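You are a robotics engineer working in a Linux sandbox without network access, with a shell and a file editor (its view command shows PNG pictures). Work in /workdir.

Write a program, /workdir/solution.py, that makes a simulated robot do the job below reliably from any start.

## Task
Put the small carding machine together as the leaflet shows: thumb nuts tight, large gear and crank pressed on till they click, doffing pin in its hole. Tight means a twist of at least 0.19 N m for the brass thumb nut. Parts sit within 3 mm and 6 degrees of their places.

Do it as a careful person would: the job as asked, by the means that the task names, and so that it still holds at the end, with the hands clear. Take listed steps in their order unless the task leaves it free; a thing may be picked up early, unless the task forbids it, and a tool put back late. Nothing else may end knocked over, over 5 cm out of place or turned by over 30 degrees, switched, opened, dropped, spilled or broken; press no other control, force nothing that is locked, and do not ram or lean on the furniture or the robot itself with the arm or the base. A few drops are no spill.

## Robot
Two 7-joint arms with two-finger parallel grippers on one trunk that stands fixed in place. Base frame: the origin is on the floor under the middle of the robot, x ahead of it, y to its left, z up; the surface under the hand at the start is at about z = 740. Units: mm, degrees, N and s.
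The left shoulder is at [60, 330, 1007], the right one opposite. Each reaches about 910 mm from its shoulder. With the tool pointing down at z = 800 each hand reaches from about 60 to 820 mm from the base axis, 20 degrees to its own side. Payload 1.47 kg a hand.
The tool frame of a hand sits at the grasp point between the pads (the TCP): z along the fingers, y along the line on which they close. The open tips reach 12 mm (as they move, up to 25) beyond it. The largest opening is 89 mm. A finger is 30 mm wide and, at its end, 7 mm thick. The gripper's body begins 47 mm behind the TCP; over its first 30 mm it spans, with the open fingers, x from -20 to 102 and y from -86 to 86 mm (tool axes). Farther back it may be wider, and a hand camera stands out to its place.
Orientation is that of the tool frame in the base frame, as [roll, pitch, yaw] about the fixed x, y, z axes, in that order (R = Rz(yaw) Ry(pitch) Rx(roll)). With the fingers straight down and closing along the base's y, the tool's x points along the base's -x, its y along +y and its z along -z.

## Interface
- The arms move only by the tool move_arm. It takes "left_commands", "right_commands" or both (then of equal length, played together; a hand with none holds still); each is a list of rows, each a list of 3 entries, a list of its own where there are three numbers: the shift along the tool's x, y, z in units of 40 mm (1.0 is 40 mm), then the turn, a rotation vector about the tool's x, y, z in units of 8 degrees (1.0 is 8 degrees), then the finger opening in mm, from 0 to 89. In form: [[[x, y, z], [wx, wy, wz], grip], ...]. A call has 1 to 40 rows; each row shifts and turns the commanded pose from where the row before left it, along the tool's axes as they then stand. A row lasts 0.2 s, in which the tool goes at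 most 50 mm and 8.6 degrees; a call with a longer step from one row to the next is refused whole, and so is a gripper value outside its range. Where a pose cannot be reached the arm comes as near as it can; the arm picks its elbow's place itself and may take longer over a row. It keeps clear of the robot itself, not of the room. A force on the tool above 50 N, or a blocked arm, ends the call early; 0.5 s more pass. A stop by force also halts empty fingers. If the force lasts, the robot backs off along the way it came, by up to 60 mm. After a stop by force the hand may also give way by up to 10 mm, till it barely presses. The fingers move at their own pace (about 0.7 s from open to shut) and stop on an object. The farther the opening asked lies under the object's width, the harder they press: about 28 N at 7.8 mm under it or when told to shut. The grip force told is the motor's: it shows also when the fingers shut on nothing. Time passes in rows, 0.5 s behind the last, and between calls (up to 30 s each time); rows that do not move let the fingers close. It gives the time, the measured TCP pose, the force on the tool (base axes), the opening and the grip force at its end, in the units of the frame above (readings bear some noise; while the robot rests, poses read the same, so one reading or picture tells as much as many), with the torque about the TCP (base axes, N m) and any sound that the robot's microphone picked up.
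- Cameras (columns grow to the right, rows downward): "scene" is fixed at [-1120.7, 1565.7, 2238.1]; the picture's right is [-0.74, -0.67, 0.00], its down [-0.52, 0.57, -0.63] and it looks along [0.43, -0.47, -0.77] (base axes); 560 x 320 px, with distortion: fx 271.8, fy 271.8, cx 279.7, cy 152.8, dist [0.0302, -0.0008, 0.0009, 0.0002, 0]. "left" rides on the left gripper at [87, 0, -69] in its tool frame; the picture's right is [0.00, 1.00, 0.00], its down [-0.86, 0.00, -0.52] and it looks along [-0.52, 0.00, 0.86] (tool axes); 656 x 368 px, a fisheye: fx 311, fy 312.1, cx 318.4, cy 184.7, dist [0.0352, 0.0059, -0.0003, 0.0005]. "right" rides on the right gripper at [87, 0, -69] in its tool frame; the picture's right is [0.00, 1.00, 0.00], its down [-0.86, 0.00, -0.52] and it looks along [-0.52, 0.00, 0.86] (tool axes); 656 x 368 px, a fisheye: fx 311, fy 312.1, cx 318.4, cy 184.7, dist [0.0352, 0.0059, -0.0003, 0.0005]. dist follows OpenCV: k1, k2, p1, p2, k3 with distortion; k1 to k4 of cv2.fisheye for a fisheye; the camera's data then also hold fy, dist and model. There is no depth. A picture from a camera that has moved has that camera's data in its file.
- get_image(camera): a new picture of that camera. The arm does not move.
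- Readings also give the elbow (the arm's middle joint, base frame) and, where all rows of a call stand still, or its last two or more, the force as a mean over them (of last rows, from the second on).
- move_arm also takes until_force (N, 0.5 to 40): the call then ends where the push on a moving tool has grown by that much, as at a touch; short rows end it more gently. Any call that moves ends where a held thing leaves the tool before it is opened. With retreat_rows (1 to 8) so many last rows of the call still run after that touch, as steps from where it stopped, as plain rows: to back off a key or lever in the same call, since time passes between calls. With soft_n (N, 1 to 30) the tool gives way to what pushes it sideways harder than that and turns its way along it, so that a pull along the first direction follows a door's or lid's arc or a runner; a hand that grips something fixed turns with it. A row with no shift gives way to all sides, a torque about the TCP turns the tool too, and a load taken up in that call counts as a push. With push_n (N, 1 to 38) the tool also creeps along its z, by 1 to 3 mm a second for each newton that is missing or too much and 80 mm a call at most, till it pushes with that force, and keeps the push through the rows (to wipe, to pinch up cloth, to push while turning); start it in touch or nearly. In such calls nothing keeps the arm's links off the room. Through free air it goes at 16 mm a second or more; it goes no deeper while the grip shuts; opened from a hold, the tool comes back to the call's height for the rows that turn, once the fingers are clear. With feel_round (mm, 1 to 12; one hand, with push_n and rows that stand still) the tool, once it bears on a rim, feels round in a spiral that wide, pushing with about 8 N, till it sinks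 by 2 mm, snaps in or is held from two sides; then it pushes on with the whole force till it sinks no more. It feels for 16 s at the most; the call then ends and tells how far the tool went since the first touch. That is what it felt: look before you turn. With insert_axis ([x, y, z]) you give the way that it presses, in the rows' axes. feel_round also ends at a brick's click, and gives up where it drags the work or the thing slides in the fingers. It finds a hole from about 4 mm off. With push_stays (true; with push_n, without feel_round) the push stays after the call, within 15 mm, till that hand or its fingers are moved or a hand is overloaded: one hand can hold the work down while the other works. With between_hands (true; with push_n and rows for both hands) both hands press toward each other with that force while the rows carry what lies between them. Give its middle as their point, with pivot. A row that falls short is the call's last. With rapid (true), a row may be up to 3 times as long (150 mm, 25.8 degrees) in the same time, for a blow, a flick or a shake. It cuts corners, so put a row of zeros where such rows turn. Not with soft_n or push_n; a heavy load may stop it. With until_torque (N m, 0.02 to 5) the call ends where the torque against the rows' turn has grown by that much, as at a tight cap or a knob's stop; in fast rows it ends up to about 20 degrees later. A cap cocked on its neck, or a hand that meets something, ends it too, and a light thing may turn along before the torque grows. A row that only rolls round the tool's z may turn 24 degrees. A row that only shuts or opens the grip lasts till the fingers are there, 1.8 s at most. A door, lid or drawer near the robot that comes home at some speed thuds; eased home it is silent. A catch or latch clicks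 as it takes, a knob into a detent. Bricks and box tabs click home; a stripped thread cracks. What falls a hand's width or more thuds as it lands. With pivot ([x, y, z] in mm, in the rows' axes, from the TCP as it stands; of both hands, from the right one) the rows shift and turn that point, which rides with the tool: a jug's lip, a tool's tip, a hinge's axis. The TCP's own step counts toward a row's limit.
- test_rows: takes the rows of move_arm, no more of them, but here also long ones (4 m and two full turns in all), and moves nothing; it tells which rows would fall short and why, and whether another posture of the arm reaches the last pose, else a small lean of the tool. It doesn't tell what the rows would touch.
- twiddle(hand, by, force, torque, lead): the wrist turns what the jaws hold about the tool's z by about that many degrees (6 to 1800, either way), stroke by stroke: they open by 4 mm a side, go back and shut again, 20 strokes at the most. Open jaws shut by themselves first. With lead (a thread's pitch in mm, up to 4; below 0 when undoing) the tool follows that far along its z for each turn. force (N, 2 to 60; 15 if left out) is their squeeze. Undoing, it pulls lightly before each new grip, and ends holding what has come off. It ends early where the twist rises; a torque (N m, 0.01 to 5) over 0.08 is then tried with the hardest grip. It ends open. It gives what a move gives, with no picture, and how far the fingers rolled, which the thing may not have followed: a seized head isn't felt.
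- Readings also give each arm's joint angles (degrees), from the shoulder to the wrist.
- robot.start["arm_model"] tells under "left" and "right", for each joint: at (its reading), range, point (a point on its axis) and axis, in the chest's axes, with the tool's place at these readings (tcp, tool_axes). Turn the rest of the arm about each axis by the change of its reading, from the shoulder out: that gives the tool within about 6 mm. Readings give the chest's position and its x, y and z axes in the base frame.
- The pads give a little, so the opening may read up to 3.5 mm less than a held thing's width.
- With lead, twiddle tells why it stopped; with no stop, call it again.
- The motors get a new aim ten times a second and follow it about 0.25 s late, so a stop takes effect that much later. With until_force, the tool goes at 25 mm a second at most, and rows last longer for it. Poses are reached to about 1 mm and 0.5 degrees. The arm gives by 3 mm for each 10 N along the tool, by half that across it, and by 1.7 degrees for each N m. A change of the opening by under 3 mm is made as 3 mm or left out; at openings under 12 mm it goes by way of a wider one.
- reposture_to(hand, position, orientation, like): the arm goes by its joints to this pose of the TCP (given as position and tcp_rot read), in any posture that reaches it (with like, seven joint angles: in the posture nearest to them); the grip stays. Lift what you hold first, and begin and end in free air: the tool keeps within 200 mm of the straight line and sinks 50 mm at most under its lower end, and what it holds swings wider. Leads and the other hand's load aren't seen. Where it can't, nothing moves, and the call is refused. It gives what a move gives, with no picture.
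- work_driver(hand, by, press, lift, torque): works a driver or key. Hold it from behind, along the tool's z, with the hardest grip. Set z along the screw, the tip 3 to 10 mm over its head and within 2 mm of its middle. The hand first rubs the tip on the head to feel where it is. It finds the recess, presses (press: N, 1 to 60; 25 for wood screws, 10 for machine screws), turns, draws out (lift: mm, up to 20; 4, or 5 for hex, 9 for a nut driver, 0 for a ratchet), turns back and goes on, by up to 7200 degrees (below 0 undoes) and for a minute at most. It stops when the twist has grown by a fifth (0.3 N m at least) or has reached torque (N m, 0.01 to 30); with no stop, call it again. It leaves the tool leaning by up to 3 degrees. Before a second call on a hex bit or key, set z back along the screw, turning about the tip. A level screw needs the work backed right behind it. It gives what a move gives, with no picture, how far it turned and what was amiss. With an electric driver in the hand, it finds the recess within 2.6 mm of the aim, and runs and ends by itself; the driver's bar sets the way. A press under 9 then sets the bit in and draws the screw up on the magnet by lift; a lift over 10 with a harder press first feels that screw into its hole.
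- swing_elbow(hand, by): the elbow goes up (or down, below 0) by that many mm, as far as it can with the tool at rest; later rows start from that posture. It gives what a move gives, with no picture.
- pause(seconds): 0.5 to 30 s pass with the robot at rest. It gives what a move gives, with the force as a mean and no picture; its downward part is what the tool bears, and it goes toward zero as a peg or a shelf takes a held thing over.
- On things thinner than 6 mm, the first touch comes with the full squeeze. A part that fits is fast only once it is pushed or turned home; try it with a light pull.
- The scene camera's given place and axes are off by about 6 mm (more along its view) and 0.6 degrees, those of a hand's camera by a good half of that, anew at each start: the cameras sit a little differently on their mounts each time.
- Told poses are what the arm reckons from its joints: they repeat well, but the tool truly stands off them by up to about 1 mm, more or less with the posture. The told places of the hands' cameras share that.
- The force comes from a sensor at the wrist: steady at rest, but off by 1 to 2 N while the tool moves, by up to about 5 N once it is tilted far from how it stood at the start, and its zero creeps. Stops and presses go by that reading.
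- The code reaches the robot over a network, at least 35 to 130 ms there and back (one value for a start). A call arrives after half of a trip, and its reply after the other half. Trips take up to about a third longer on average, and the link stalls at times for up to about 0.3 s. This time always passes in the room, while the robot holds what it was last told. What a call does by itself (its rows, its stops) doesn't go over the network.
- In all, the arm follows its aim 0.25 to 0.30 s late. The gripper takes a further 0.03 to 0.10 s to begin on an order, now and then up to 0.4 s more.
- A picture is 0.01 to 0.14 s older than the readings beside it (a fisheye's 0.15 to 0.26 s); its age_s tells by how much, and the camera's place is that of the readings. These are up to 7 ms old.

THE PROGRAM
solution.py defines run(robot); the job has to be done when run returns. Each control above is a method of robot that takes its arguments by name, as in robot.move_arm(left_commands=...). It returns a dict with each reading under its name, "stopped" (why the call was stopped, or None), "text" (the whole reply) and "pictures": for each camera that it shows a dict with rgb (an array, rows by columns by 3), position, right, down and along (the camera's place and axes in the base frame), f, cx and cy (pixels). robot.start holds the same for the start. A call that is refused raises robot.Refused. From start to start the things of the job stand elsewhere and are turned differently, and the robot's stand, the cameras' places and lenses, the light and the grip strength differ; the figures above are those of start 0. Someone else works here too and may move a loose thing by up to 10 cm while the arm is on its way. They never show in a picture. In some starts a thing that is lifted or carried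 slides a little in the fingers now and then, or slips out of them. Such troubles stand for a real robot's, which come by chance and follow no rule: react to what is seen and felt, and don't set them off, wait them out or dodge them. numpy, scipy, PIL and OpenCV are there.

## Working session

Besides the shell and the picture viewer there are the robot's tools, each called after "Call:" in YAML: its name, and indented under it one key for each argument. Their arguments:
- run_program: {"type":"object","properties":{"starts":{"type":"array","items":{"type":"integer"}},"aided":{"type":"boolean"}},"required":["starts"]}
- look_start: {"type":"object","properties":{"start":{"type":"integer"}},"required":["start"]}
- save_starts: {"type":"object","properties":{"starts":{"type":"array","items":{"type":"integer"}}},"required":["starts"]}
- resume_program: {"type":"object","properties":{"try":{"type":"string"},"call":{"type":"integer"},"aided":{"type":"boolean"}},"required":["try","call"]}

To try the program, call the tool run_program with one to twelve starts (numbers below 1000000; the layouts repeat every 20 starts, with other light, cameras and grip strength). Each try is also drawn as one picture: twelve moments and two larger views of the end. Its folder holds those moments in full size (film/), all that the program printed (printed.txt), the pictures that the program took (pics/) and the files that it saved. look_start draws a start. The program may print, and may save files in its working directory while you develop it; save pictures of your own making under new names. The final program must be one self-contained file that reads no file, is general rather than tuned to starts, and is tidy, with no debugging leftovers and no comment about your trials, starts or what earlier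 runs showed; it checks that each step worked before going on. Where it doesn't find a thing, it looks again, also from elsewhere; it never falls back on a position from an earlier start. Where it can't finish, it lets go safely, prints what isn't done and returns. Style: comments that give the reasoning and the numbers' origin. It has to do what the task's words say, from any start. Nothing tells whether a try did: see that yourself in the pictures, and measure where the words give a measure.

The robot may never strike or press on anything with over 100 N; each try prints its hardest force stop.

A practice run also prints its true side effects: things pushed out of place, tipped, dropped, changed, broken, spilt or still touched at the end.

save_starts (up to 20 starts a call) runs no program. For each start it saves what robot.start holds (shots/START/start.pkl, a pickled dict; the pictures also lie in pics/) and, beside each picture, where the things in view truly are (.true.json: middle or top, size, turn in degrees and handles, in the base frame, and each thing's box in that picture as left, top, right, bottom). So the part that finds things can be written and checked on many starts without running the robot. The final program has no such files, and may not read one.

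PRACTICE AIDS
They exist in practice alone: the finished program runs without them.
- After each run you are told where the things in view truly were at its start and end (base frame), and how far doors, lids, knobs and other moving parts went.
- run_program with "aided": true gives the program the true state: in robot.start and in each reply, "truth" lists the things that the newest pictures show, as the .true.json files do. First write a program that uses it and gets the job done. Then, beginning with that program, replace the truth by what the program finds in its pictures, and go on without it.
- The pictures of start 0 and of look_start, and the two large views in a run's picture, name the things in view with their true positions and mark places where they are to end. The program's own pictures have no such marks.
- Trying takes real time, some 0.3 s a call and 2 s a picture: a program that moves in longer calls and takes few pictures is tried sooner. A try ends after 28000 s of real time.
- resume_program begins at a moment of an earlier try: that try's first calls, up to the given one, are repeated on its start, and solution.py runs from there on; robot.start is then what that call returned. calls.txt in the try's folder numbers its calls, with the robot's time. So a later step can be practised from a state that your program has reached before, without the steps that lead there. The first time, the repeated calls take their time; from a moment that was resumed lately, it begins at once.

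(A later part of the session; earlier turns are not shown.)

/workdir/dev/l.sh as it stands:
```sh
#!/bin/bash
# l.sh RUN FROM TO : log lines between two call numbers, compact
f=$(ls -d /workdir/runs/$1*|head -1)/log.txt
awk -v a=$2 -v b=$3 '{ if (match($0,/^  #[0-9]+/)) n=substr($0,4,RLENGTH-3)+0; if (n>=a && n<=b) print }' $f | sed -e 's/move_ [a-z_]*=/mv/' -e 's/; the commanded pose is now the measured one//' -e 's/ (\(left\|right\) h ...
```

```bash
cd /workdir; W=260 dev/l.sh 020_start60 52 70 1 | grep -v image; echo; W=260 dev/l.sh 020_start74 52 70 1 | grep -v image; ls runs/020_start63 runs/020_start63/film
```

```text
found frame <[527.5,-67.1,740] hx-16.8 z[0,-0,1]> 0.62
found tray <[492.5,315.6,740] hx0.1 z[-0,-0,1]> 0.51
found tray <[479.3,-355.5,740] hx10.2 z[0,0,1]> 0.51
found drum <[568.9,-400.4,799.6] hx-79.8 z[-0.984,-0.177,-0.001]> 0.43
found large gear <[374,-315.3,747] hx0 z[0.001,-0.005,1]> 0.71
found small gear <[429.4,-432.3,746.9] hx0 z[0.001,-0.01,1]> 0.58
found roller <[547,-277.4,767.5] hx-79.5 z[-0.983,-0.182,-0.001]> 0.45
found crank <[353.6,-418.8,746.5] hx-79 z[0.004,0.02,1]> 0.61
found pan <[601.9,243.7,745] hx-89.9 z[-0.009,0.01,1]> 0.64
found brush <[579.9,329.4,745.9] hx90 z[-0.004,-0.004,1]> 0.58
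found rail <[522.3,375.7,751.7] hx0 z[-0.001,-0.029,1]> 0.57
found rail <[522.3,419.5,751.8] hx0.1 z[-0.004,0.012,1]> 0.52
found rack <[482.1,241.1,744.7] hx-179.8 z[0.007,0.01,1]> 0.49
found pin <[481.6,207.9,745.2] hx0 z[0.037,-0.032,0.999]> 0.44
found post <[482.5,280,759.7] hx0 z[0.001,0.003,1]> 0.48
found post <[482.5,244,759.3] hx0 z[0.002,-0.003,1]> 0.45
found nut <[353.3,367.6,744.7] hx0 z[0.036,-0.025,0.999]> 0.69
found nut <[353.1,417.8,745.2] hx0 z[0.041,-0.029,0.999]> 0.67
found nut <[352.7,317.5,744.6] hx0.1 z[0.065,-0.029,0.997]> 0.66
found nut <[353.2,266.8,743.9] hx0 z[0.036,0.008,0.999]> 0.63
found block <[462.4,320.7,744.1] hx90.6 z[-0.003,-0.025,1]> 0.57
found block <[417.3,260.2,744.1] hx90.2 z[-0.003,-0.013,1]> 0.53
found block <[407.2,320.9,744.4] hx89.7 z[-0.006,-0.041,0.999]> 0.5
found block <[362.2,214.4,766] hx90.4 z[0.017,-0.008,-1]> 0.45
mount [2.65,-1.8,-0.6] [-0.27,0.07,0.32]
mount [1.31,2.54,-5.44] [-0.08,-0.37,-0.34]
room [275,-625] [1095,630] 740
== STEP 0 frame call 52 real 163 cpu 43
  #53 t129 r mv19 [300.9,-380.3,1250.9] [179.9,0,0.1] F [0.3,0.2,-0.3] M [-0.03,0.05,0] w 88.8 0.1 q [-8,-32,-2,97,-1,115,-10] ely -317
  #54 t134 l mv22 [528.2,-65.5,947.3] [-179.8,0.2,45] F [0.3,0.3,0.4] M [-0.02,0.03,0] w 88.8 0.1 q [11,36,42,80,-24,74,99] ely 258
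  #55 t136 l mv2 [527.2,-66.6,950.5] [-179.9,0.2,44.5] F [-0.1,0.4,0.2] M [-0.04,-0.02,-0.01] w 88.8 0.1 q [11,36,42,79,-24,74,98] ely 258
  #56 t137 l swing by=150 [527,-66.6,950.8] [180,0,44.5] F [-0.1,0,0.2] M [0.01,-0.01,0] w 88.8 0.1 q [32,29,11,80,-6,71,88] ely 222 left hand out of reach,approached as far as the arm can: row 1
  #58 t142 l mv23 [527.1,-66.9,950.5] [179.9,-0.1,-125.5] F [0,0.1,0.3] M [0,0.01,0] w 88.8 0.1 q [13,34,38,80,-21,74,-73] ely 253
  #59 t143 l swing by=150 [527.1,-67,950.7] [179.9,-0.1,-125.4] F [0.2,0.3,0.3] M [-0.03,0.03,-0.01] w 88.8 0.2 q [19,32,29,80,-15,72,-76] ely 242 left hand out of reach,approached as far as the arm can: row 1
frame left True <[530.5,-69,740] hx-17.1 z[-0,-0,1]> by [3,-1.9,0,-0,-0,-0.3] w 0.73
  #61 t146 l mv7 [481.5,-53.9,874] [179.9,0.2,-107] F [0.3,0,0.3] M [0.01,0.04,0] w 36.8 0 q [20,27,26,100,-14,57,-56] ely 249
  #63 t148 l mv6 [481,-53.5,815.9] [-179.9,-0.3,-107.1] F [0.1,0.2,0.3] M [-0.02,0.01,0] w 36.8 0 q [21,32,25,103,-16,49,-54] ely 241
  #64 t150 l mv7 until_f=5 [481.7,-54,793.3] [179.8,0.2,-107.1] F [0,0.4,0.3] M [-0.04,-0.01,0] w 36.8 0 q [22,34,24,103,-18,47,-53] ely 235
  #65 t151 l mv2 [481.2,-53.7,793.4] [179.8,0.2,-107] F [-2.2,1.7,1.5] M [-0.02,0.04,-0.04] w 17.2 28.2 q [22,34,24,103,-18,47,-53] ely 235
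  #66 t153 l mv8 [486,-54.3,818] [173.1,0.1,-106.9] F [0.9,0.1,-14.4] M [-0.12,0.07,0] w 16.8 28 q [21,37,25,94,-14,60,-57] ely 234
  #67 t164 l mv36 until_f=15 [444,61.4,820.9] [173.5,-0.2,-91.3] F [-1.1,-3,-12] M [-0.16,-0.19,-0.69] w 17.2 27.5 q [9,17,25,122,-5,48,-54] ely 287
  #68 t166 l mv12 until_f=11 [439.2,62.3,802.6] [178.3,0,-90.6] F [-2.4,-1.4,-11.2] M [-0.16,-0.25,-0.37] w 17.2 28.3 q [11,16,24,128,-9,39,-49] ely 285 STOP 9: touch
  #69 t168 l mv2 [439.1,62.1,802.8] [178.5,-0.1,-90.7] F [0.2,0.2,0.1] M [-0.02,0.03,0] w 22.8 0.1 q [11,16,24,128,-9,39,-49] ely 285
  #70 t169 l mv5 [441.9,62.6,846.8] [178,-0.2,-90.2] F [-0.1,0.2,0] M [-0.01,-0.01,0] w 22.8 0.1 q [9,11,26,126,-5,46,-52] ely 291

found frame <[491.9,-57.2,740] hx-18.5 z[0,-0,1]> 0.67
found tray <[482,314.2,740] hx-0.1 z[-0,0,1]> 0.6
found tray <[494.1,-361.2,740] hx8.7 z[-0,-0,1]> 0.56
found drum <[582.5,-408.6,799.3] hx-81.1 z[-0.988,-0.155,0.001]> 0.42
found large gear <[389.7,-318.1,747] hx0 z[0.004,-0.002,1]> 0.69
found small gear <[422.4,-419.5,746.8] hx-0 z[-0.007,0.007,1]> 0.62
found roller <[563.6,-284.6,766.9] hx-81.9 z[-0.99,-0.14,-0.009]> 0.43
found crank <[366.6,-420.9,746.3] hx-80.6 z[0.005,0.019,1]> 0.63
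found pan <[591,242.7,745.6] hx-89.9 z[0.001,0.004,1]> 0.74
found brush <[569.3,328,746.3] hx90 z[0,0.001,1]> 0.68
found rail <[512,374.3,752.8] hx-0 z[-0,-0.002,1]> 0.65
found rail <[512,418.1,752.7] hx-0.1 z[0.001,0.017,1]> 0.65
found rack <[472,239.9,745.9] hx0 z[-0.01,0.006,1]> 0.6
found pin <[471.9,207.2,744.5] hx0.1 z[0.029,-0.037,0.999]> 0.5
found post <[471.9,279,759.6] hx0 z[0,0.002,1]> 0.59
found post <[471.7,242.9,759.7] hx0 z[0.004,0.001,1]> 0.57
found nut <[304.5,268.7,742.5] hx0 z[-0.403,0.001,0.915]> 0.7
found nut <[343.5,366.3,745.7] hx0 z[0.004,0.007,1]> 0.67
found nut <[343.2,316.1,745.4] hx0 z[0.014,0.015,1]> 0.66
found nut <[389.8,200.3,745.9] hx-0.1 z[0.054,0.071,0.996]> 0.65
found block <[341.5,421.8,746.1] hx12 z[0.009,-0.01,1]> 0.68
found block <[423.8,262,745.7] hx170.7 z[-0,0.001,1]> 0.59
found block <[361.2,260.1,745.5] hx41.3 z[0.018,0.006,1]> 0.59
found block <[396.7,318.9,745.5] hx89.7 z[-0.003,0.014,1]> 0.58
mount [-0.28,1.29,2.39] [0.17,0.37,0.07]
mount [0.52,-1.08,2.17] [-0.24,-0.36,0.41]
room [275,-625] [1095,625] 720
== STEP 0 frame call 52 real 134 cpu 16
  #53 t113 r mv19 [300.9,-379.4,1251.2] [-179.9,0.1,0] F [0.3,0.1,0] M [-0.01,0.04,0] w 88.9 0.1 q [-3,-32,-4,97,-2,115,-8] ely -328
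  #54 t118 l mv22 [491.2,-57.2,950.6] [-179.9,0,43.3] F [0.5,0.5,0.9] M [-0.09,0.06,0] w 88.9 0 q [12,26,38,90,-17,69,96] ely 265
  #55 t119 l swing by=150 [491,-56.8,950.4] [-179.9,0,43.2] F [0.2,0.5,0.7] M [-0.08,0.04,0] w 88.9 0.1 q [21,24,26,91,-11,68,92] ely 251 left hand out of reach,approached as far as the arm can: row 1
  #57 t125 l mv23 [490.6,-56.8,949.7] [179.9,0.2,-127.1] F [0.2,0.2,0.8] M [-0.04,0.02,0] w 88.9 0 q [3,31,51,90,-25,71,-70] ely 281
  #58 t126 l swing by=150 [490.6,-56.5,949.9] [179.9,0.2,-127] F [-0.3,-0.1,0.2] M [0.01,-0.03,0.01] w 88.9 0.1 q [19,24,28,91,-12,68,-77] ely 254 left hand out of reach,approached as far as the arm can: row 1
frame left True <[494,-58.7,740] hx-18.7 z[0,-0,1]> by [2.1,-1.5,0,-0,0,-0.2] w 0.66
  #60 t128 l mv7 [445.2,-42.4,873.8] [179.8,-0.1,-108.6] F [0.2,0.4,0.7] M [-0.07,0.03,0] w 36.4 0.1 q [20,20,26,109,-11,53,-57] ely 258
  #62 t130 l mv6 [445.5,-42.1,816.1] [-179.8,-0.1,-108.7] F [0.1,0.5,0.5] M [-0.09,0.01,0] w 36.4 0.1 q [21,26,24,112,-15,45,-55] ely 248
  #63 t133 l mv7 until_f=5 [444.6,-42.7,793.7] [-179.8,-0.1,-108.7] F [0.3,0.5,0.7] M [-0.08,0.05,0] w 36.4 0.1 q [22,28,24,113,-16,42,-54] ely 243
  #64 t134 l mv2 [444.2,-42.6,793.9] [-179.9,-0.1,-109] F [-2.4,1.6,1.5] M [-0.15,-0.04,0.06] w 17.1 28.1 q [22,28,24,113,-16,42,-54] ely 243
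  #65 t137 l mv9 [451.1,-43.2,818.2] [172.7,-0.1,-108.9] F [-0.9,-0.1,-13.1] M [-0.18,0.02,-0.17] w 16.8 27.9 q [21,31,25,103,-12,56,-58] ely 242
  #66 t146 l mv32 until_f=15 [437.5,51.6,821.2] [173.3,0,-90.8] F [-1.5,-2.7,-12.5] M [-0.23,-0.08,-0.57] w 17.1 28 q [13,17,23,122,-4,48,-53] ely 281
  #67 t148 l mv12 until_f=11 [432.4,52.7,800.9] [179.2,0,-90.1] F [-1.9,-1.4,-12.3] M [-0.15,-0.01,-0.25] w 17.1 27.9 q [15,16,22,129,-9,38,-47] ely 279 STOP 11: touch
  #68 t150 l mv2 [434.2,53,800.3] [179.2,0,-89.5] F [-0.1,0.7,0.3] M [-0.11,-0.01,0.02] w 22.8 0.1 q [15,16,21,128,-9,38,-47] ely 278
  #69 t151 l mv5 [434.4,53.2,845.4] [179.2,0,-89.5] F [0,0.3,0.4] M [-0.06,0.03,0] w 22.8 0.1 q [14,10,23,127,-5,44,-50] ely 286
  #70 t153 l mv5 [482.6,51.3,949.9] [-179.8,0,-118.3] F [-0.2,0.4,0.6] M [-0.08,-0.05,0] w 22.8 0.1 q [10,8,24,111,-4,62,-82] ely 293
runs/020_start63:
calls.txt
film
film.png
log.txt
pics
pics.stream
printed.txt
solution.py
state_51.pkl

runs/020_start63/film:
00_0s.png
01_21s.png
02_34s.png
03_56s.png
04_77s.png
05_91s.png
06_133s.png
07_154s.png
08_183s.png
09_224s.png
10_249s.png
11_287s.png
```

```bash
cd /workdir; W=260 dev/l.sh 020_start63 76 90 1 | grep -v image; W=260 dev/l.sh 020_start74 170 200 1 | grep -v image | head -40
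```

```text
  #76 t167 r mv8 [473.3,11.2,810.5] [174.4,0.1,107.4] F [2.2,1.1,-11.9] M [0.04,0.44,-0.18] w 17.3 28 q [43,22,-3,118,-2,35,-66] ely -225
  #77 t169 r mv4 [477.6,15.5,826.7] [171.5,-0.1,108.1] F [0.4,0.6,-15] M [-0.03,-0.15,-0.09] w 16.7 28.4 q [44,20,-4,119,-4,34,-65] ely -230
!! Trying again,as the right arm did not get through: out of reach.
  #78 t172 r mv14 until_f=11 [486,18.5,795.9] [180,0,108.1] F [-1.2,-1.9,-5.9] M [-0.14,0.08,-0.06] w 16.7 27.6 q [40,28,-1,109,1,43,-69] ely -212
  #79 t174 r mv2 [486.2,18.5,796.2] [-179.9,0,108.1] F [0.7,0.2,0] M [-0.03,0.1,0] w 22.8 0 q [40,28,-1,109,1,43,-69] ely -212
  #80 t176 r mv5 [485.6,19.4,838.1] [-179.9,0,108.1] F [0.7,-0.2,0.1] M [0.03,0.1,0] w 22.8 0 q [40,24,-1,108,0,49,-69] ely -223
  #81 t177 r mv2 [486.3,18,841] [-179.9,0,108.1] F [0.4,0,-0.4] M [0,0.07,-0.01] w 22.8 0.2 q [40,24,-1,107,0,49,-69] ely -224
  #82 t183 r mv4 [437.7,1.9,950] [-179.9,0,126.2] F [0.7,-0.1,-0.4] M [0.01,0.12,0.01] w 22.8 0.1 q [38,7,3,111,0,62,-85] ely -273
  #84 t189 r mv23 [437.5,1.8,949.5] [179.9,-0.1,-43.8] F [0.6,-0.2,0] M [0.03,0.1,0] w 22.8 0.1 q [45,7,-4,111,0,62,85] ely -270
frame right True <[435.7,1.6,740] hx-162 z[0,-0,1]> by [-1.3,-0.2,-0,0,0,-0.1] w 0.62
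  #86 t194 r mv21 [485.2,18.1,873.6] [-180,0,108.3] F [0.4,-0.3,0.3] M [0.04,0.06,0] w 36.7 0 q [32,21,8,106,-4,53,-66] ely -243
  #88 t196 r mv6 [483.8,17.7,816.4] [180,0,107.8] F [0.6,-0.2,0.1] M [0.02,0.09,0.01] w 36.7 0.1 q [32,26,8,109,-5,46,-65] ely -231
  #89 t198 r mv7 until_f=5 [484.9,16.5,794.1] [-180,0,108.3] F [0.4,0.1,0.2] M [-0.01,0.06,0.02] w 36.7 0.1 q [33,28,6,110,-4,43,-66] ely -224
  #90 t200 r mv2 [485.8,17.8,794.3] [179.9,0,108.1] F [2.3,0.1,1.1] M [-0.09,0.07,-0.1] w 16.7 27.9 q [34,28,6,109,-4,43,-66] ely -223
refit block True <[441.7,158.4,738.8] hx-5.6 z[-0,0,1]> by [-21.1,46.6,-111.5,-0,-0.2,-5.9] w 0.58 [0.49,0.57,0.72]
  #171 t338 l mv10 [441.6,157.8,867.9] [-179.9,0.1,-59.3] F [0.5,0.4,0.6] M [-0.07,0.08,0] w 5.9 0 q [3,-2,22,136,1,45,-35] ely 309
  #173 t340 l mv10 [441.6,158.2,837.2] [-179.9,0,10.9] F [0.5,0.7,0.6] M [-0.1,0.08,0] w 5.9 0 q [4,2,21,138,-1,40,36] ely 308
refit block True <[441.8,157.7,739.8] hx-5.1 z[-0,-0,1]> by [0.1,-0.7,1,0,0,0.5] w 0.53 [0.52,0.52]
  #175 t349 l mv11 [442.5,157.6,818.2] [-179.8,0.1,84.8] F [0.5,0.7,0.7] M [-0.11,0.07,0.01] w 44.1 0 q [7,5,17,138,-2,37,111] ely 305
refit block True <[442.1,157.7,739.5] hx-5.1 z[-0,-0,1]> by [0.3,0.1,-0.3,0,-0,-0] w 0.51 [0.49,0.49,0.52]
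  #177 t351 l mv3 [442,158,795.3] [179.6,0.2,84.7] F [0.9,0.7,0.4] M [-0.1,0.14,-0.01] w 44.1 0.1 q [2,9,22,140,-6,32,113] ely 308
  #178 t353 l mv7 until_f=5 [442.1,158.4,772.9] [-179.9,0.1,85.2] F [0.7,0.7,0.5] M [-0.12,0.12,0] w 44.1 0 q [3,13,21,140,-9,29,116] ely 306
  #179 t354 l mv2 [442,158.5,772.7] [-179.9,0.1,85.2] F [0.8,0.9,0.4] M [-0.14,0.12,0.01] w 31.8 27.6 q [3,13,21,140,-9,29,116] ely 306
  #180 t356 l mv6 [442,158.2,808.6] [-179.9,0.1,85.2] F [0.7,0.5,-0.5] M [-0.09,0.11,0.01] w 31.8 28 q [2,7,22,139,-4,35,112] ely 308
fetched block left final False tilt 0.14 goal <[475,-125,740] hx150 z[0,0,1]>
  #181 t365 l mv39 [474.2,-125.6,806.5] [-180,0.4,-119.8] F [0.7,0.3,-0.4] M [-0.05,0.13,-0.01] w 31.8 27.9 q [18,46,40,88,-33,58,-53] ely 224
  #182 t366 l swing by=150 [474.7,-125.6,806.6] [-180,0.4,-119.8] F [0.6,0.2,-0.4] M [-0.03,0.11,0.01] w 31.8 28.2 q [28,41,25,89,-21,54,-60] ely 202 left hand out of reach,approached as far as the arm can: row 1
  #183 t370 l mv14 until_f=3 [475.3,-126,775] [-179.9,-0.1,-120.3] F [0.6,0.3,0.8] M [-0.13,0.1,0.01] w 31.8 27.5 q [28,44,25,90,-22,50,-60] ely 198 STOP 14: touch
  #184 t371 l mv2 [475.3,-126,775] [-179.9,-0.1,-120.3] F [0.7,0.7,0.8] M [-0.12,0.12,-0.01] w 37.4 0 q [28,44,25,90,-22,50,-60] ely 198
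  #185 t372 l mv5 [475.1,-125.8,820.3] [-179.8,-0.1,-120.3] F [0.7,0.6,0.6] M [-0.09,0.12,0] w 37.4 0 q [27,40,26,89,-20,55,-61] ely 206
  #186 t375 l mv6 [448.7,-95.2,839.9] [179.7,-0.1,-82.7] F [0.6,0.3,0.6] M [-0.05,0.1,0.01] w 37.4 0.1 q [29,30,21,100,-13,52,-27] ely 221
  #188 t378 l mv10 [449.2,-96.5,841.5] [-180,-0.2,-12.5] F [0.8,0.4,0.5] M [-0.06,0.13,0.01] w 37.4 0.1 q [40,28,9,100,-6,52,39] ely 205
refit block True <[475.7,-126,739.8] hx150 z[0,-0,1]> by [0.1,-0.4,-1.8,0.1,0,0.3] w 0.57 [0.6,0.52]
  #190 t379 l mv4 [475.7,-126,819] [-179.7,0,-30] F [0.6,0.6,0.3] M [-0.09,0.1,0.01] w 37.4 0.1 q [39,38,11,89,-9,54,23] ely 183
refit block True <[475.7,-125.9,739.7] hx150 z[-0,-0,1]> by [-0,0,-0,-0,-0,0] w 0.57 [0.6,0.51,0.56]
  #192 t381 l mv3 [475,-125.5,796.9] [179.9,0,-29.9] F [0.3,0.6,0.5] M [-0.09,0.05,0] w 37.4 0 q [39,40,11,90,-9,51,23] ely 180
  #193 t383 l mv7 until_f=5 [475.7,-125.4,774.3] [179.8,0,-29.9] F [0.5,0.4,0.5] M [-0.06,0.08,0] w 37.4 0 q [39,42,11,90,-9,49,23] ely 175
  #194 t384 l mv2 [475.6,-125.4,774.4] [179.9,0,-29.9] F [0.6,0.4,0.8] M [-0.05,0.08,0] w 24.8 27.8 q [39,42,11,90,-9,49,23] ely 175
  #195 t386 l mv6 [475.8,-126,809.9] [179.8,0,-29.9] F [0.2,0.4,-0.6] M [-0.05,0.05,0] w 24.8 27.9 q [39,39,11,89,-9,53,23] ely 182
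fetched block left final True tilt 0.2 goal <[464.9,112.2,802.2] hx-179.9 z[0,-0,1]>
  #196 t389 l mv12 [464.9,112.2,884.2] [-179.8,0.2,0.1] F [0.4,0.4,-0.3] M [-0.07,0.07,-0.01] w 24.8 27.6 q [25,4,4,126,0,50,29] ely 296
hold block [-1.62,0.68,0.9] [-0.11,-1.3,-0.08] agree [0.27,0.55] frame 0.71
  #198 t391 l mv5 [465.9,112.3,865.4] [179.9,-1.5,0.1] F [0.6,0.7,-0.3] M [-0.09,0.11,0] w 24.8 28.1 q [25,5,4,129,-1,44,30] ely 294
     rel [0.3,-0.6,27.7,-0.2,-0.2,0.1]
  #199 t393 l mv16 until_f=4 [466.1,112.1,857.7] [179.9,-1.5,0.1] F [0,0.6,1] M [-0.07,0.09,0] w 24.8 28.4 q [25,6,4,129,-2,43,30] ely 292 STOP 7: touch
     rel [0.5,-0.8,20,-0.2,-0.2,0.1]
  #200 t399 l mv3 push_n=10 feel_ro=3 [463.9,112.6,836.5] [-179.7,-1.7,-0.1] F [0.8,0.7,0.9] M [-0.12,0.08,-0.01] w 24.8 27.7 q [25,8,4,131,-3,40,30] ely 287 the left tool went since the first touch: [-2.2,0.4,-21.3] STOP 3: it sank and bears again,or is held 
     rel [-1.6,-0.1,-1.2,0.2,-0.4,-0.1]
```

```bash
cd /workdir; W=260 dev/l.sh 020_start60 179 200 1 | grep -v image | head -40; grep -n "== STEP" runs/020_start74/log.txt
```

```text
confirm pan [-0.1,-0.5,-0.1,0.1,-0.3,-0] w 0.54
confirm pan [-0.2,-0.9,-0.5,-0.4,-0.7,0] w 0.57
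== STEP 6 drum call 179 real 526 cpu 55
  #180 t366 l mv12 [300.5,380.6,1249.1] [179.9,0.2,0] F [0,0.2,-0.3] M [-0.02,0,0] w 12 0.1 q [9,-33,-11,97,-6,115,-2] ely 358
  #181 t371 r mv22 [489.9,61.9,949.4] [179.9,-0.4,-42.4] F [0.3,0.6,0.3] M [-0.09,0.04,0] w 88.8 0 q [10,28,40,90,-19,70,97] ely -265
  #182 t372 r swing by=150 [489.3,62.2,949.1] [179.9,-0.3,-42.8] F [-0.2,0.5,-0.3] M [-0.07,-0.02,0] w 88.8 0.1 q [16,26,33,90,-15,69,95] ely -257 right hand out of reach,approached as far as the arm can: row 1
  #184 t377 r mv23 [489.8,61.6,950] [179.9,-0.1,127.4] F [0.1,0.6,-0.1] M [-0.09,0.02,0] w 88.8 0.1 q [-3,36,60,89,-32,74,-66] ely -293
  #185 t379 r swing by=150 [489.9,61.6,949.5] [-179.8,-0.1,127.3] F [0.4,0.7,-0.3] M [-0.11,0.07,0] w 88.8 0 q [19,25,29,90,-13,68,-77] ely -253 right hand out of reach,approached as far as the arm can: row 1
frame right True <[486.1,63.3,740] hx-0.6 z[-0,-0,1]> by [-4,1.4,0,0,-0,0.4] w 0.63
  #187 t382 r mv14 [554.5,-402.8,953] [-179.6,0,26.7] F [-0.3,0.7,0] M [-0.1,-0.04,0.01] w 88.8 0.1 q [-11,7,3,111,0,62,-35] ely -344
  #189 t385 r mv10 [555,-403.2,953.9] [-180,-0.2,-43.6] F [-0.2,0.6,-0.1] M [-0.09,-0.02,0.01] w 88.8 0.1 q [-7,6,-1,112,0,62,35] ely -342
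refit drum True <[569.2,-400.1,800] hx-79.6 z[-0.984,-0.181,0]> by [0.3,0.3,0.4,-0,0,0.2] w 0.5 [0.47,0.49]
  #191 t391 r mv21 [470.9,-377,846.9] [140.1,-0.2,10.4] F [-0.1,0.5,0] M [-0.07,0.01,0] w 20 0.1 q [2,4,8,140,-55,52,41] ely -320
refit drum True <[569.3,-400.3,800.1] hx-79.7 z[-0.984,-0.179,0]> by [0.1,-0.3,0.1,0,0,-0.1] w 0.47 [0.46,0.5,0.43]
  #193 t392 r mv3 [474.7,-392.6,829.6] [140.1,0.2,10.6] F [-0.4,0.2,-0.1] M [-0.01,-0.01,0.03] w 20 0 q [1,6,7,139,-58,50,42] ely -323
  #194 t394 r mv7 until_f=5 [476.8,-406.5,813.6] [140.1,0.2,10.1] F [0.2,0.7,-0.2] M [-0.1,0.04,-0.03] w 20 0.1 q [0,9,6,139,-62,48,44] ely -326
  #195 t396 r mv2 [476.8,-406.5,813.5] [140,0,10.1] F [-1.2,1,-0.3] M [-0.04,0.08,0.07] w 8 28.1 q [0,9,6,139,-62,48,45] ely -326
  #196 t397 r mv6 [476.4,-406.2,848.2] [139.9,0,10.1] F [0.1,0.2,-4.5] M [-0.02,0.41,-0.01] w 8 27.8 q [0,4,6,139,-57,50,39] ely -325
fetched drum right final True tilt 40.1 goal <[546.1,62.6,818] hx-0.6 z[-0.011,-1,-0]>
  #197 t401 r mv16 [534,-30.9,917] [140,0.1,88.9] F [-0.1,0.5,-0.3] M [-0.08,-0.03,-0.03] w 0 22.8 q [16,8,21,127,-67,28,3] ely -288 STOP 14: the held thing left the tool
!! Trying again,as the right arm did not get through: stopped in row 14: the held thing left the tool.
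  #198 t402 r mv2 [533.9,-30.9,916.7] [140,0.1,88.9] F [0.1,0.7,-0.2] M [-0.09,-0.01,-0.04] w 6 0 q [16,8,21,127,-67,28,3] ely -288
  #199 t405 r mv10 until_f=10 [505.1,-30.5,951.5] [140,0.1,88.9] F [0.2,0.4,-0.5] M [-0.06,-0.02,-0.01] w 6 0.1 q [16,0,23,131,-57,29,-4] ely -298
  #200 t408 r mv12 [485.9,63.8,979.5] [-179.9,-0.1,127.6] F [-0.1,0.8,-0.2] M [-0.13,-0.01,0.01] w 6 0.1 q [21,23,27,87,-11,72,-78] ely -251
80:== STEP 0 frame call 52 real 134 cpu 16
104:== STEP 1 block call 73 real 201 cpu 18
135:== STEP 2 block call 94 real 261 cpu 19
167:== STEP 3 block call 116 real 333 cpu 21
203:== STEP 4 block call 142 real 397 cpu 23
287:== STEP 5 pan call 206 real 575 cpu 37
324:== STEP 6 drum call 230 real 632 cpu 38
```

```bash
cd /workdir; W=260 dev/l.sh 020_start63 91 96 1 | grep -v image; W=260 dev/l.sh 020_start74 238 252 1 | grep -v image; W=260 dev/l.sh 020_start69 49 70 1 | grep -v image | grep -v found; grep -n "w 7\.[0-9]\|w 8\.[0-9]" runs/011*/log.txt | cut -c1-260 | head -30
```

```text
  #91 t202 r mv8 [475.3,13.1,812.3] [174.1,0,108.1] F [-2.2,-1.1,-12.9] M [0.13,0.5,0.07] w 16.7 27.7 q [35,22,5,118,-7,35,-63] ely -236
  #92 t203 r mv3 [479.4,15.9,820.8] [172.3,-0.1,108.2] F [-0.6,-0.5,-14.6] M [-0.11,-0.03,-0.05] w 16.7 28.3 q [35,21,5,118,-8,34,-62] ely -238
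  #93 t212 r mv40 until_f=15 [459,-45.8,822.9] [173.1,0.3,31.2] F [-3,-3.2,-12.4] M [0.01,0.33,0.84] w 23.1 27.7 q [44,16,-7,122,-7,43,12] ely -242
  #94 t222 r mv40 until_f=15 [459.8,-32.2,824.7] [173.1,0.3,-43] F [-3.5,0.5,-13] M [0.14,0.17,0.79] w 23.1 28 q [53,22,-17,113,7,53,75] ely -215
  #95 t222 r mv20 until_f=15 [462.7,-32.7,825.9] [173.5,0,-45.8] F [0.8,-0.3,0.1] M [0.04,0.13,-0.01] w 0 22.7 q [53,22,-18,113,7,53,78] ely -215 STOP 1: the held thing left the tool
!! Trying again,as the frame caught on something.
  #96 t224 r mv2 [462.5,-32.7,825.9] [173.4,0,-45.8] F [0.4,-0.2,0.2] M [0.02,0.06,-0.01] w 6.1 0.1 q [53,22,-18,113,7,53,78] ely -215
  #238 t468 r mv14 [568.3,-411.8,952.5] [-179.7,-0.1,26.1] F [0.2,-0.2,0] M [0.03,0,-0.02] w 88.9 0 q [-18,9,10,108,-1,63,-34] ely -353
  #240 t471 r mv10 [568.1,-410.5,954.5] [179.9,0.1,-44.1] F [0,-0.2,0.1] M [0.03,-0.02,-0.03] w 88.9 0 q [-13,9,4,108,-1,63,36] ely -348
refit drum True <[583.1,-408.7,799.6] hx-81.3 z[-0.989,-0.151,0]> by [0.5,-0.1,0.3,0,-0.1,-0.2] w 0.51 [0.43,0.58]
  #242 t477 r mv21 [486.3,-383.4,846.4] [139.8,-0.2,8.6] F [-0.3,-1.1,0.5] M [0.1,-0.02,0.01] w 19.6 0 q [-2,7,12,136,-55,54,42] ely -323
refit drum True <[582.9,-408,800] hx-80.9 z[-0.987,-0.158,0]> by [-0.2,0.7,0.4,0,0,0.4] w 0.5 [0.46,0.54,0.49]
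  #244 t479 r mv3 [487.5,-397.8,830.1] [140,0.2,9.2] F [-0.4,-1.2,0.5] M [0.11,-0.02,0.01] w 19.6 0.2 q [-3,9,10,136,-58,51,42] ely -326
  #245 t481 r mv7 until_f=5 [491.1,-411.7,813.4] [140,0.2,9.1] F [-0.4,-1,0.5] M [0.09,-0.04,0.01] w 19.6 0 q [-4,12,9,136,-62,49,44] ely -330
  #246 t482 r mv2 [491,-411.7,813.3] [139.9,-0.1,9] F [-0.4,-1,0.6] M [0.16,-0.13,0.05] w 8 27.8 q [-4,12,9,136,-62,49,45] ely -330
  #247 t484 r mv6 [490,-411.4,847.8] [139.9,0.2,9.1] F [-0.3,-1.1,-3.6] M [0.16,0.36,0] w 8 27.8 q [-4,6,10,136,-57,51,39] ely -328
fetched drum right final True tilt 40.1 goal <[541.5,52.6,818] hx0.3 z[0.005,-1,0]>
  #248 t488 r mv17 [532.7,-39.2,917.9] [139.6,0.3,89.7] F [-0.5,-1.9,-1.6] M [-0.07,0.14,-0.19] w 8 28.4 q [12,7,24,128,-68,26,3] ely -293
  #249 t490 r mv2 [530.4,-39.6,916.3] [139.8,-0.3,90.7] F [-0.3,-1.3,-2] M [-0.03,0.15,-0.17] w 8 28.3 q [11,6,23,129,-69,25,3] ely -294
hold drum [1.47,0.06,-2.05] [0.01,3.26,0.16] agree [0.09,0.21] frame 0.49
  #251 t491 r mv5 [532.7,-40.8,895.5] [140.2,2.7,87.8] F [0.7,-3,-2.5] M [-0.05,0.22,-0.23] w 8 27.5 q [13,10,24,127,-71,31,6] ely -287
     rel [1.3,-1.8,65.7,-0.1,0.3,-0.5]
  #252 t495 r mv35 until_f=4 [531.8,-38.2,873.3] [140.1,2.7,88.2] F [-0.2,-0.7,-2.7] M [-0.02,0.15,-0.13] w 8 27.7 q [14,13,23,127,-77,30,12] ely -282 STOP 14: touch
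     rel [-0.2,0.9,43.5,-0.1,0.2,-0.1]
mount [1.27,1.31,3.39] [0.01,0.22,0.17]
mount [-0.49,-1.05,-7.15] [-0.24,0.08,-0.08]
room [380,-720] [1145,535] 835
== STEP 0 frame call 49 real 142 cpu 22
  #50 t114 r mv9 [603.4,-131.6,949.9] [-179.8,0.2,104.9] F [-0.3,0,-0.2] M [0,-0.04,0.02] w 88.8 0.1 q [23,22,-4,91,1,67,-86] ely -271
  #52 t120 r mv23 [602.8,-134.4,949.7] [180,0,-65] F [-0.2,0.2,0] M [-0.02,-0.03,0.02] w 88.8 0 q [42,24,-27,92,11,68,78] ely -241
frame right True <[604,-133,740] hx-23.8 z[-0,0,1]> by [0.5,0,-0,-0,0,0.1] w 0.74
  #54 t124 r mv19 [557.6,-111.8,874.4] [-179.8,0,66.1] F [-0.2,-0.3,-0.5] M [0.04,-0.02,0.02] w 36.9 0.1 q [31,20,-8,107,4,53,-45] ely -260
  #56 t126 r mv6 [556.2,-112.6,815.8] [179.9,-0.1,66.1] F [-0.4,0.1,-0.1] M [-0.01,-0.05,0.02] w 36.9 0.1 q [30,25,-7,111,4,45,-45] ely -250
  #57 t128 r mv7 until_f=5 [557.5,-112.1,793.7] [179.9,-0.1,66.1] F [-0.6,0.3,-0.4] M [-0.04,-0.09,0.01] w 36.9 0.1 q [30,27,-7,111,5,42,-46] ely -245
  #58 t130 r mv2 [556.4,-111.6,793.9] [-180,0,66.2] F [-4,0.2,1.3] M [0.08,0,0] w 17.1 27.5 q [30,27,-7,111,5,42,-46] ely -245
  #59 t132 r mv9 [562.2,-115.5,813.2] [-173.3,0.4,66.5] F [-4.3,1.3,-9.7] M [-0.36,-0.3,-0.2] w 17.1 27.4 q [26,29,-5,104,8,53,-50] ely -253
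  #60 t134 r mv3 [564.9,-115.8,819.5] [-172.3,0.1,66.1] F [-1.9,2.5,-13.1] M [-0.11,0.07,0.14] w 16.8 27.6 q [25,29,-4,102,9,55,-51] ely -254
  #61 t142 r mv29 until_f=15 [540.5,-39.6,824] [-173.1,0,84.3] F [-1.1,-2.1,-14.8] M [0.05,0.2,-0.29] w 17.1 27.7 q [29,31,1,98,4,57,-57] ely -234
  #62 t145 r mv13 until_f=11 [536,-38.6,799] [-179.9,-0.1,84.8] F [0,0.6,-13.6] M [-0.17,0.07,0.05] w 16.8 27.5 q [34,29,-2,107,2,44,-55] ely -228 STOP 13: touch
  #63 t146 r mv2 [536.5,-38.1,798.7] [-179.9,-0.2,84.8] F [-0.4,0.1,-0.1] M [-0.02,-0.05,0.02] w 22.8 0.1 q [34,29,-2,107,2,44,-55] ely -228
  #64 t148 r mv5 [535.8,-38.6,844] [-179.9,-0.1,84.8] F [-0.5,0.1,-0.2] M [0,-0.07,0.01] w 22.8 0.1 q [33,25,-2,105,1,50,-54] ely -238
  #65 t152 r mv14 [300.7,-380.8,1249.6] [-179.8,0.3,0] F [0,0.1,-0.2] M [-0.01,0.01,0.01] w 22.8 0.1 q [13,-33,-12,97,-7,116,-1] ely -367
  #66 t157 l mv22 [583.8,-45.4,949.5] [179.9,0,49.6] F [0.1,0.1,-0.2] M [-0.03,0.03,0] w 88.8 0.1 q [20,39,25,68,-16,76,93] ely 234
  #68 t163 l mv23 [584.8,-43.9,949.1] [179.9,-0.2,-120.5] F [-0.2,0.1,-0.2] M [-0.02,0,-0.01] w 88.8 0 q [5,48,53,66,-36,82,-68] ely 266
  #69 t164 l swing by=150 [584.5,-44.8,949.5] [179.9,-0.2,-120.5] F [-0.4,0.1,-0.5] M [0,-0.05,0] w 88.8 0.1 q [22,39,21,68,-13,76,-78] ely 229 left hand out of reach,approached as far as the arm can: row 1
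frame left True <[587.7,-43.5,740] hx-5.1 z[0,-0,1]> by [2.8,0.9,0,0,0,0.6] w 0.69
== STEP 1 block call 70 real 216 cpu 24
8:  #139 t269 r move_ right_c=2 [493.8, -411.2, 810.0] [-130.1, 0.5, -172.5] F [-0.6, -0.4, 1.5] M [0.18, 0.0, 0.01] w 7.4 28.0 q [-88, -89, 102, 134, 56, 47, 150]
9:  #140 t273 r move_ right_c=18 [493.3, -411.4, 859.0] [-130.3, 0.6, -172.5] F [-0.1, 0.1, -3.3] M [0.17, 0.34, 0.03] w 7.4 28.0 q [-87, -87, 94, 135, 52, 50, 147]
10:  #141 t274 r pause seconds=0.5 [493.3, -411.5, 858.9] [-130.3, 0.5, -172.5] F [-0.1, 0.1, -3.2] M [0.19, 0.35, 0.03] w 7.4 28.3 q [-87, -87, 94, 135, 52, 50, 147]
13:  #143 t278 r pause seconds=3 [493.3, -411.4, 858.9] [-130.3, 0.5, -172.5] F [-0.1, 0.2, -3.4] M [0.14, 0.35, 0.03] w 7.4 28.2 q [-87, -87, 94, 135, 52, 50, 147]
18:  #145 t286 r move_ right_c=35 [499.2, -51.4, 918.6] [-130.0, 0.3, -87.4] F [-0.3, -0.2, -3.4] M [-0.35, 0.12, 0.0] w 7.4 27.8 q [-52, -56, 98, 137, 86, 12, 72]
22:  #147 t288 r move_ right_c=5 [500.8, -50.6, 894.5] [-129.7, 1.0, -86.4] F [-0.4, -0.2, -3.6] M [-0.36, 0.1, 0.0] w 7.4 28.4 q [-55, -56, 102, 135, 100, 10, 60]
24:  #149 t295 r move_ right_c=36 until_f=4 [500.0, -53.2, 839.7] [-130.0, 1.1, -86.6] F [0.5, 0.1, -0.7] M [-0.26, 0.25, -0.11] w 7.4 28.4 q [-59, -66, 108, 132, 117, 14, 52] stopped in row 32 (right hand): the force on the tool changed by as much as was aske
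26:  #150 t306 r move_ right_c=3 push_n=10 feel_ro=3 [506.4, -49.9, 836.2] [-129.9, 1.7, -83.7] F [-2.4, -0.6, -1.6] M [-0.31, 0.11, 0.08] w 7.4 28.5 q [-59, -69, 107, 132, 123, 18, 46] the right tool went since the first touch: [4.6, 3.0, -2.6] stopped in row
```

```bash
cd /workdir; W=240 dev/l.sh 020_start74 146 170 | head -40; grep -h "^hold" runs/020_start*/log.txt
```

```text
refit block True <[341.9,421.2,745.1] hx11.7 z[0,-0,1]> by [0.4,-0.6,-1,-0.6,-0.5,-0.3] w 0.55 [0.53,0.57]
  #147 t293 l mv7 [342.3,420.9,825.2] [179.9,-0.3,11.9] F [0.5,0.4,0.7] w 36.4 0 q [-13,-19,-5,163,-3,36,-4]
refit block True <[341.9,421.1,745] hx11.7 z[0,0,1]> by [0,-0.1,-0.2,-0,0,0] w 0.56 [0.5,0.57,0.6]
  #149 t294 l mv3 [341,421.7,801.5] [-179.9,0.1,11.5] F [0.5,0.6,0.9] w 36.4 0.1 q [-13,-14,-5,164,-3,31,-4]
  #150 t296 l mv7 until_f=5 [342.2,420.1,779.9] [-179.9,0.1,11.9] F [0.5,0.7,0.7] w 36.4 0 q [-13,-9,-5,164,-2,25,-4]
  #151 t297 l mv2 [342.5,421.2,780.1] [-179.9,0.1,12] F [0.2,0.5,0.9] w 24.8 27.9 q [-13,-9,-6,164,-2,25,-4]
  #152 t299 l mv6 [342.9,420.8,815.1] [-179.9,0.1,12] F [0.6,0.7,-0.2] w 24.8 28.3 q [-13,-17,-5,163,-3,34,-4]
fetched block left final True tilt 0.14 goal <[464.9,112.3,802.2] hx0.1 z[0,-0,1]>
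  #153 t302 l mv9 [463,111.8,885.3] [180,0.2,0.3] F [0.4,0.6,0.6] w 0 20.1 q [9,4,20,127,-2,50,30] heard: thud STOP 9: the held thing left the tool
!! Trying again,as the left arm did not get through: stopped in row 9: the held thing left the tool.
  #154 t303 l mv2 [463.2,111.4,885.4] [179.9,0.1,0.2] F [0.4,0.6,0.8] w 5.9 0 q [9,4,20,127,-2,50,30]
  #155 t306 l mv11 until_f=10 [463.2,111.6,930.4] [-180,0.1,0.2] F [0.3,1,0.7] w 5.9 0 q [8,0,20,123,0,57,29]
  #156 t308 l mv8 [484.1,51.7,949.7] [-179.9,0.1,51.7] F [0.3,0.7,0.6] w 5.9 0.1 q [14,9,20,110,-3,62,87]
  #158 t314 l mv23 [484,51.3,949.8] [-179.8,0.1,-118.3] F [0.3,0.7,0.6] w 5.9 0 q [4,9,32,110,-6,62,-81]
  #159 t315 l swing by=150 [484,51.3,949.9] [-179.8,0.1,-118.2] F [0.5,0.6,0.5] w 5.9 0.1 q [4,9,32,110,-6,62,-81] left hand out of reach,approached as far as the arm can: row 1
frame left True <[484,51.2,740] hx0.1 z[0,-0,1]> by [-0,-0.1,-0,0,0,-0] w 0.71
  #161 t317 l mv8 [463.2,112.4,948.8] [-179.9,0.1,-63.6] F [0.4,0.4,0.9] w 5.9 0.1 q [2,-1,27,121,0,60,-36]
  #163 t320 l mv10 [463.3,111.5,950] [-179.9,0.1,6.5] F [0.7,0.5,0.5] w 5.9 0.1 q [2,-1,27,121,0,60,34]
refit block False <[462.8,111.8,850.4] hx0.3 z[0.003,0,1]> by [0,0,0,0,0,0] w 0.56 [0.22,0.2]
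  #165 t327 l mv10 [462.8,111.7,950] [-180,0.1,71.8] F [0.5,0.4,0.6] w 5.9 0.2 q [2,-1,27,121,1,60,100]
  #167 t330 l mv14 [462.8,111.5,950] [-179.9,0.2,-28.6] F [0.4,0.6,0.7] w 5.9 0.1 q [4,-1,25,121,0,60,0]
  #169 t334 l mv14 [462.3,112.4,950.1] [-179.7,-0.3,-128.3] F [0.2,0.5,0.4] w 5.9 0.1 q [5,-2,23,122,1,60,-101]
refit block True <[441.7,158.4,738.8] hx-5.6 z[-0,0,1]> by [-21.1,46.6,-111.5,-0,-0.2,-5.9] w 0.58 [0.49,0.57,0.72]
hold block [-0.27,-0.02,-0.03] [0.02,0.08,-0.01] agree [0.43,0.47] frame 0.5
hold block [-0.04,0.19,-0.2] [-0.07,0.16,0.08] agree [0.38,0.48] frame 0.57
hold block [-0.29,0.19,0.02] [-0.03,0.03,0.06] agree [0.38,0.45] frame 0.62
hold block [-2.62,0.08,1.95] [-0.09,-0.7,0.03] agree [0.35,0.5] frame 0.65
hold pan [-1.07,0.46,0.2] [-0.2,0.67,0.08] agree [0.27,0.61] frame 0.57
hold block [-1.91,0.47,0.86] [-0.07,-1.23,-0.38] agree [0.3,0.57] frame 0.64
hold block [0.95,0.47,2.25] [0.06,-2.64,0.18] agree [0.25,0.6] frame 0.58
hold block [-1.01,0.74,0.74] [-0.13,-2.24,0.11] agree [0.28,0.62] frame 0.66
hold block [-1.62,0.68,0.9] [-0.11,-1.3,-0.08] agree [0.27,0.55] frame 0.71
hold pan [0.02,0.87,4.21] [0.75,-0.28,0.05] agree [0.19,0.68] frame 0.44
hold drum [1.47,0.06,-2.05] [0.01,3.26,0.16] agree [0.09,0.21] frame 0.49
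```

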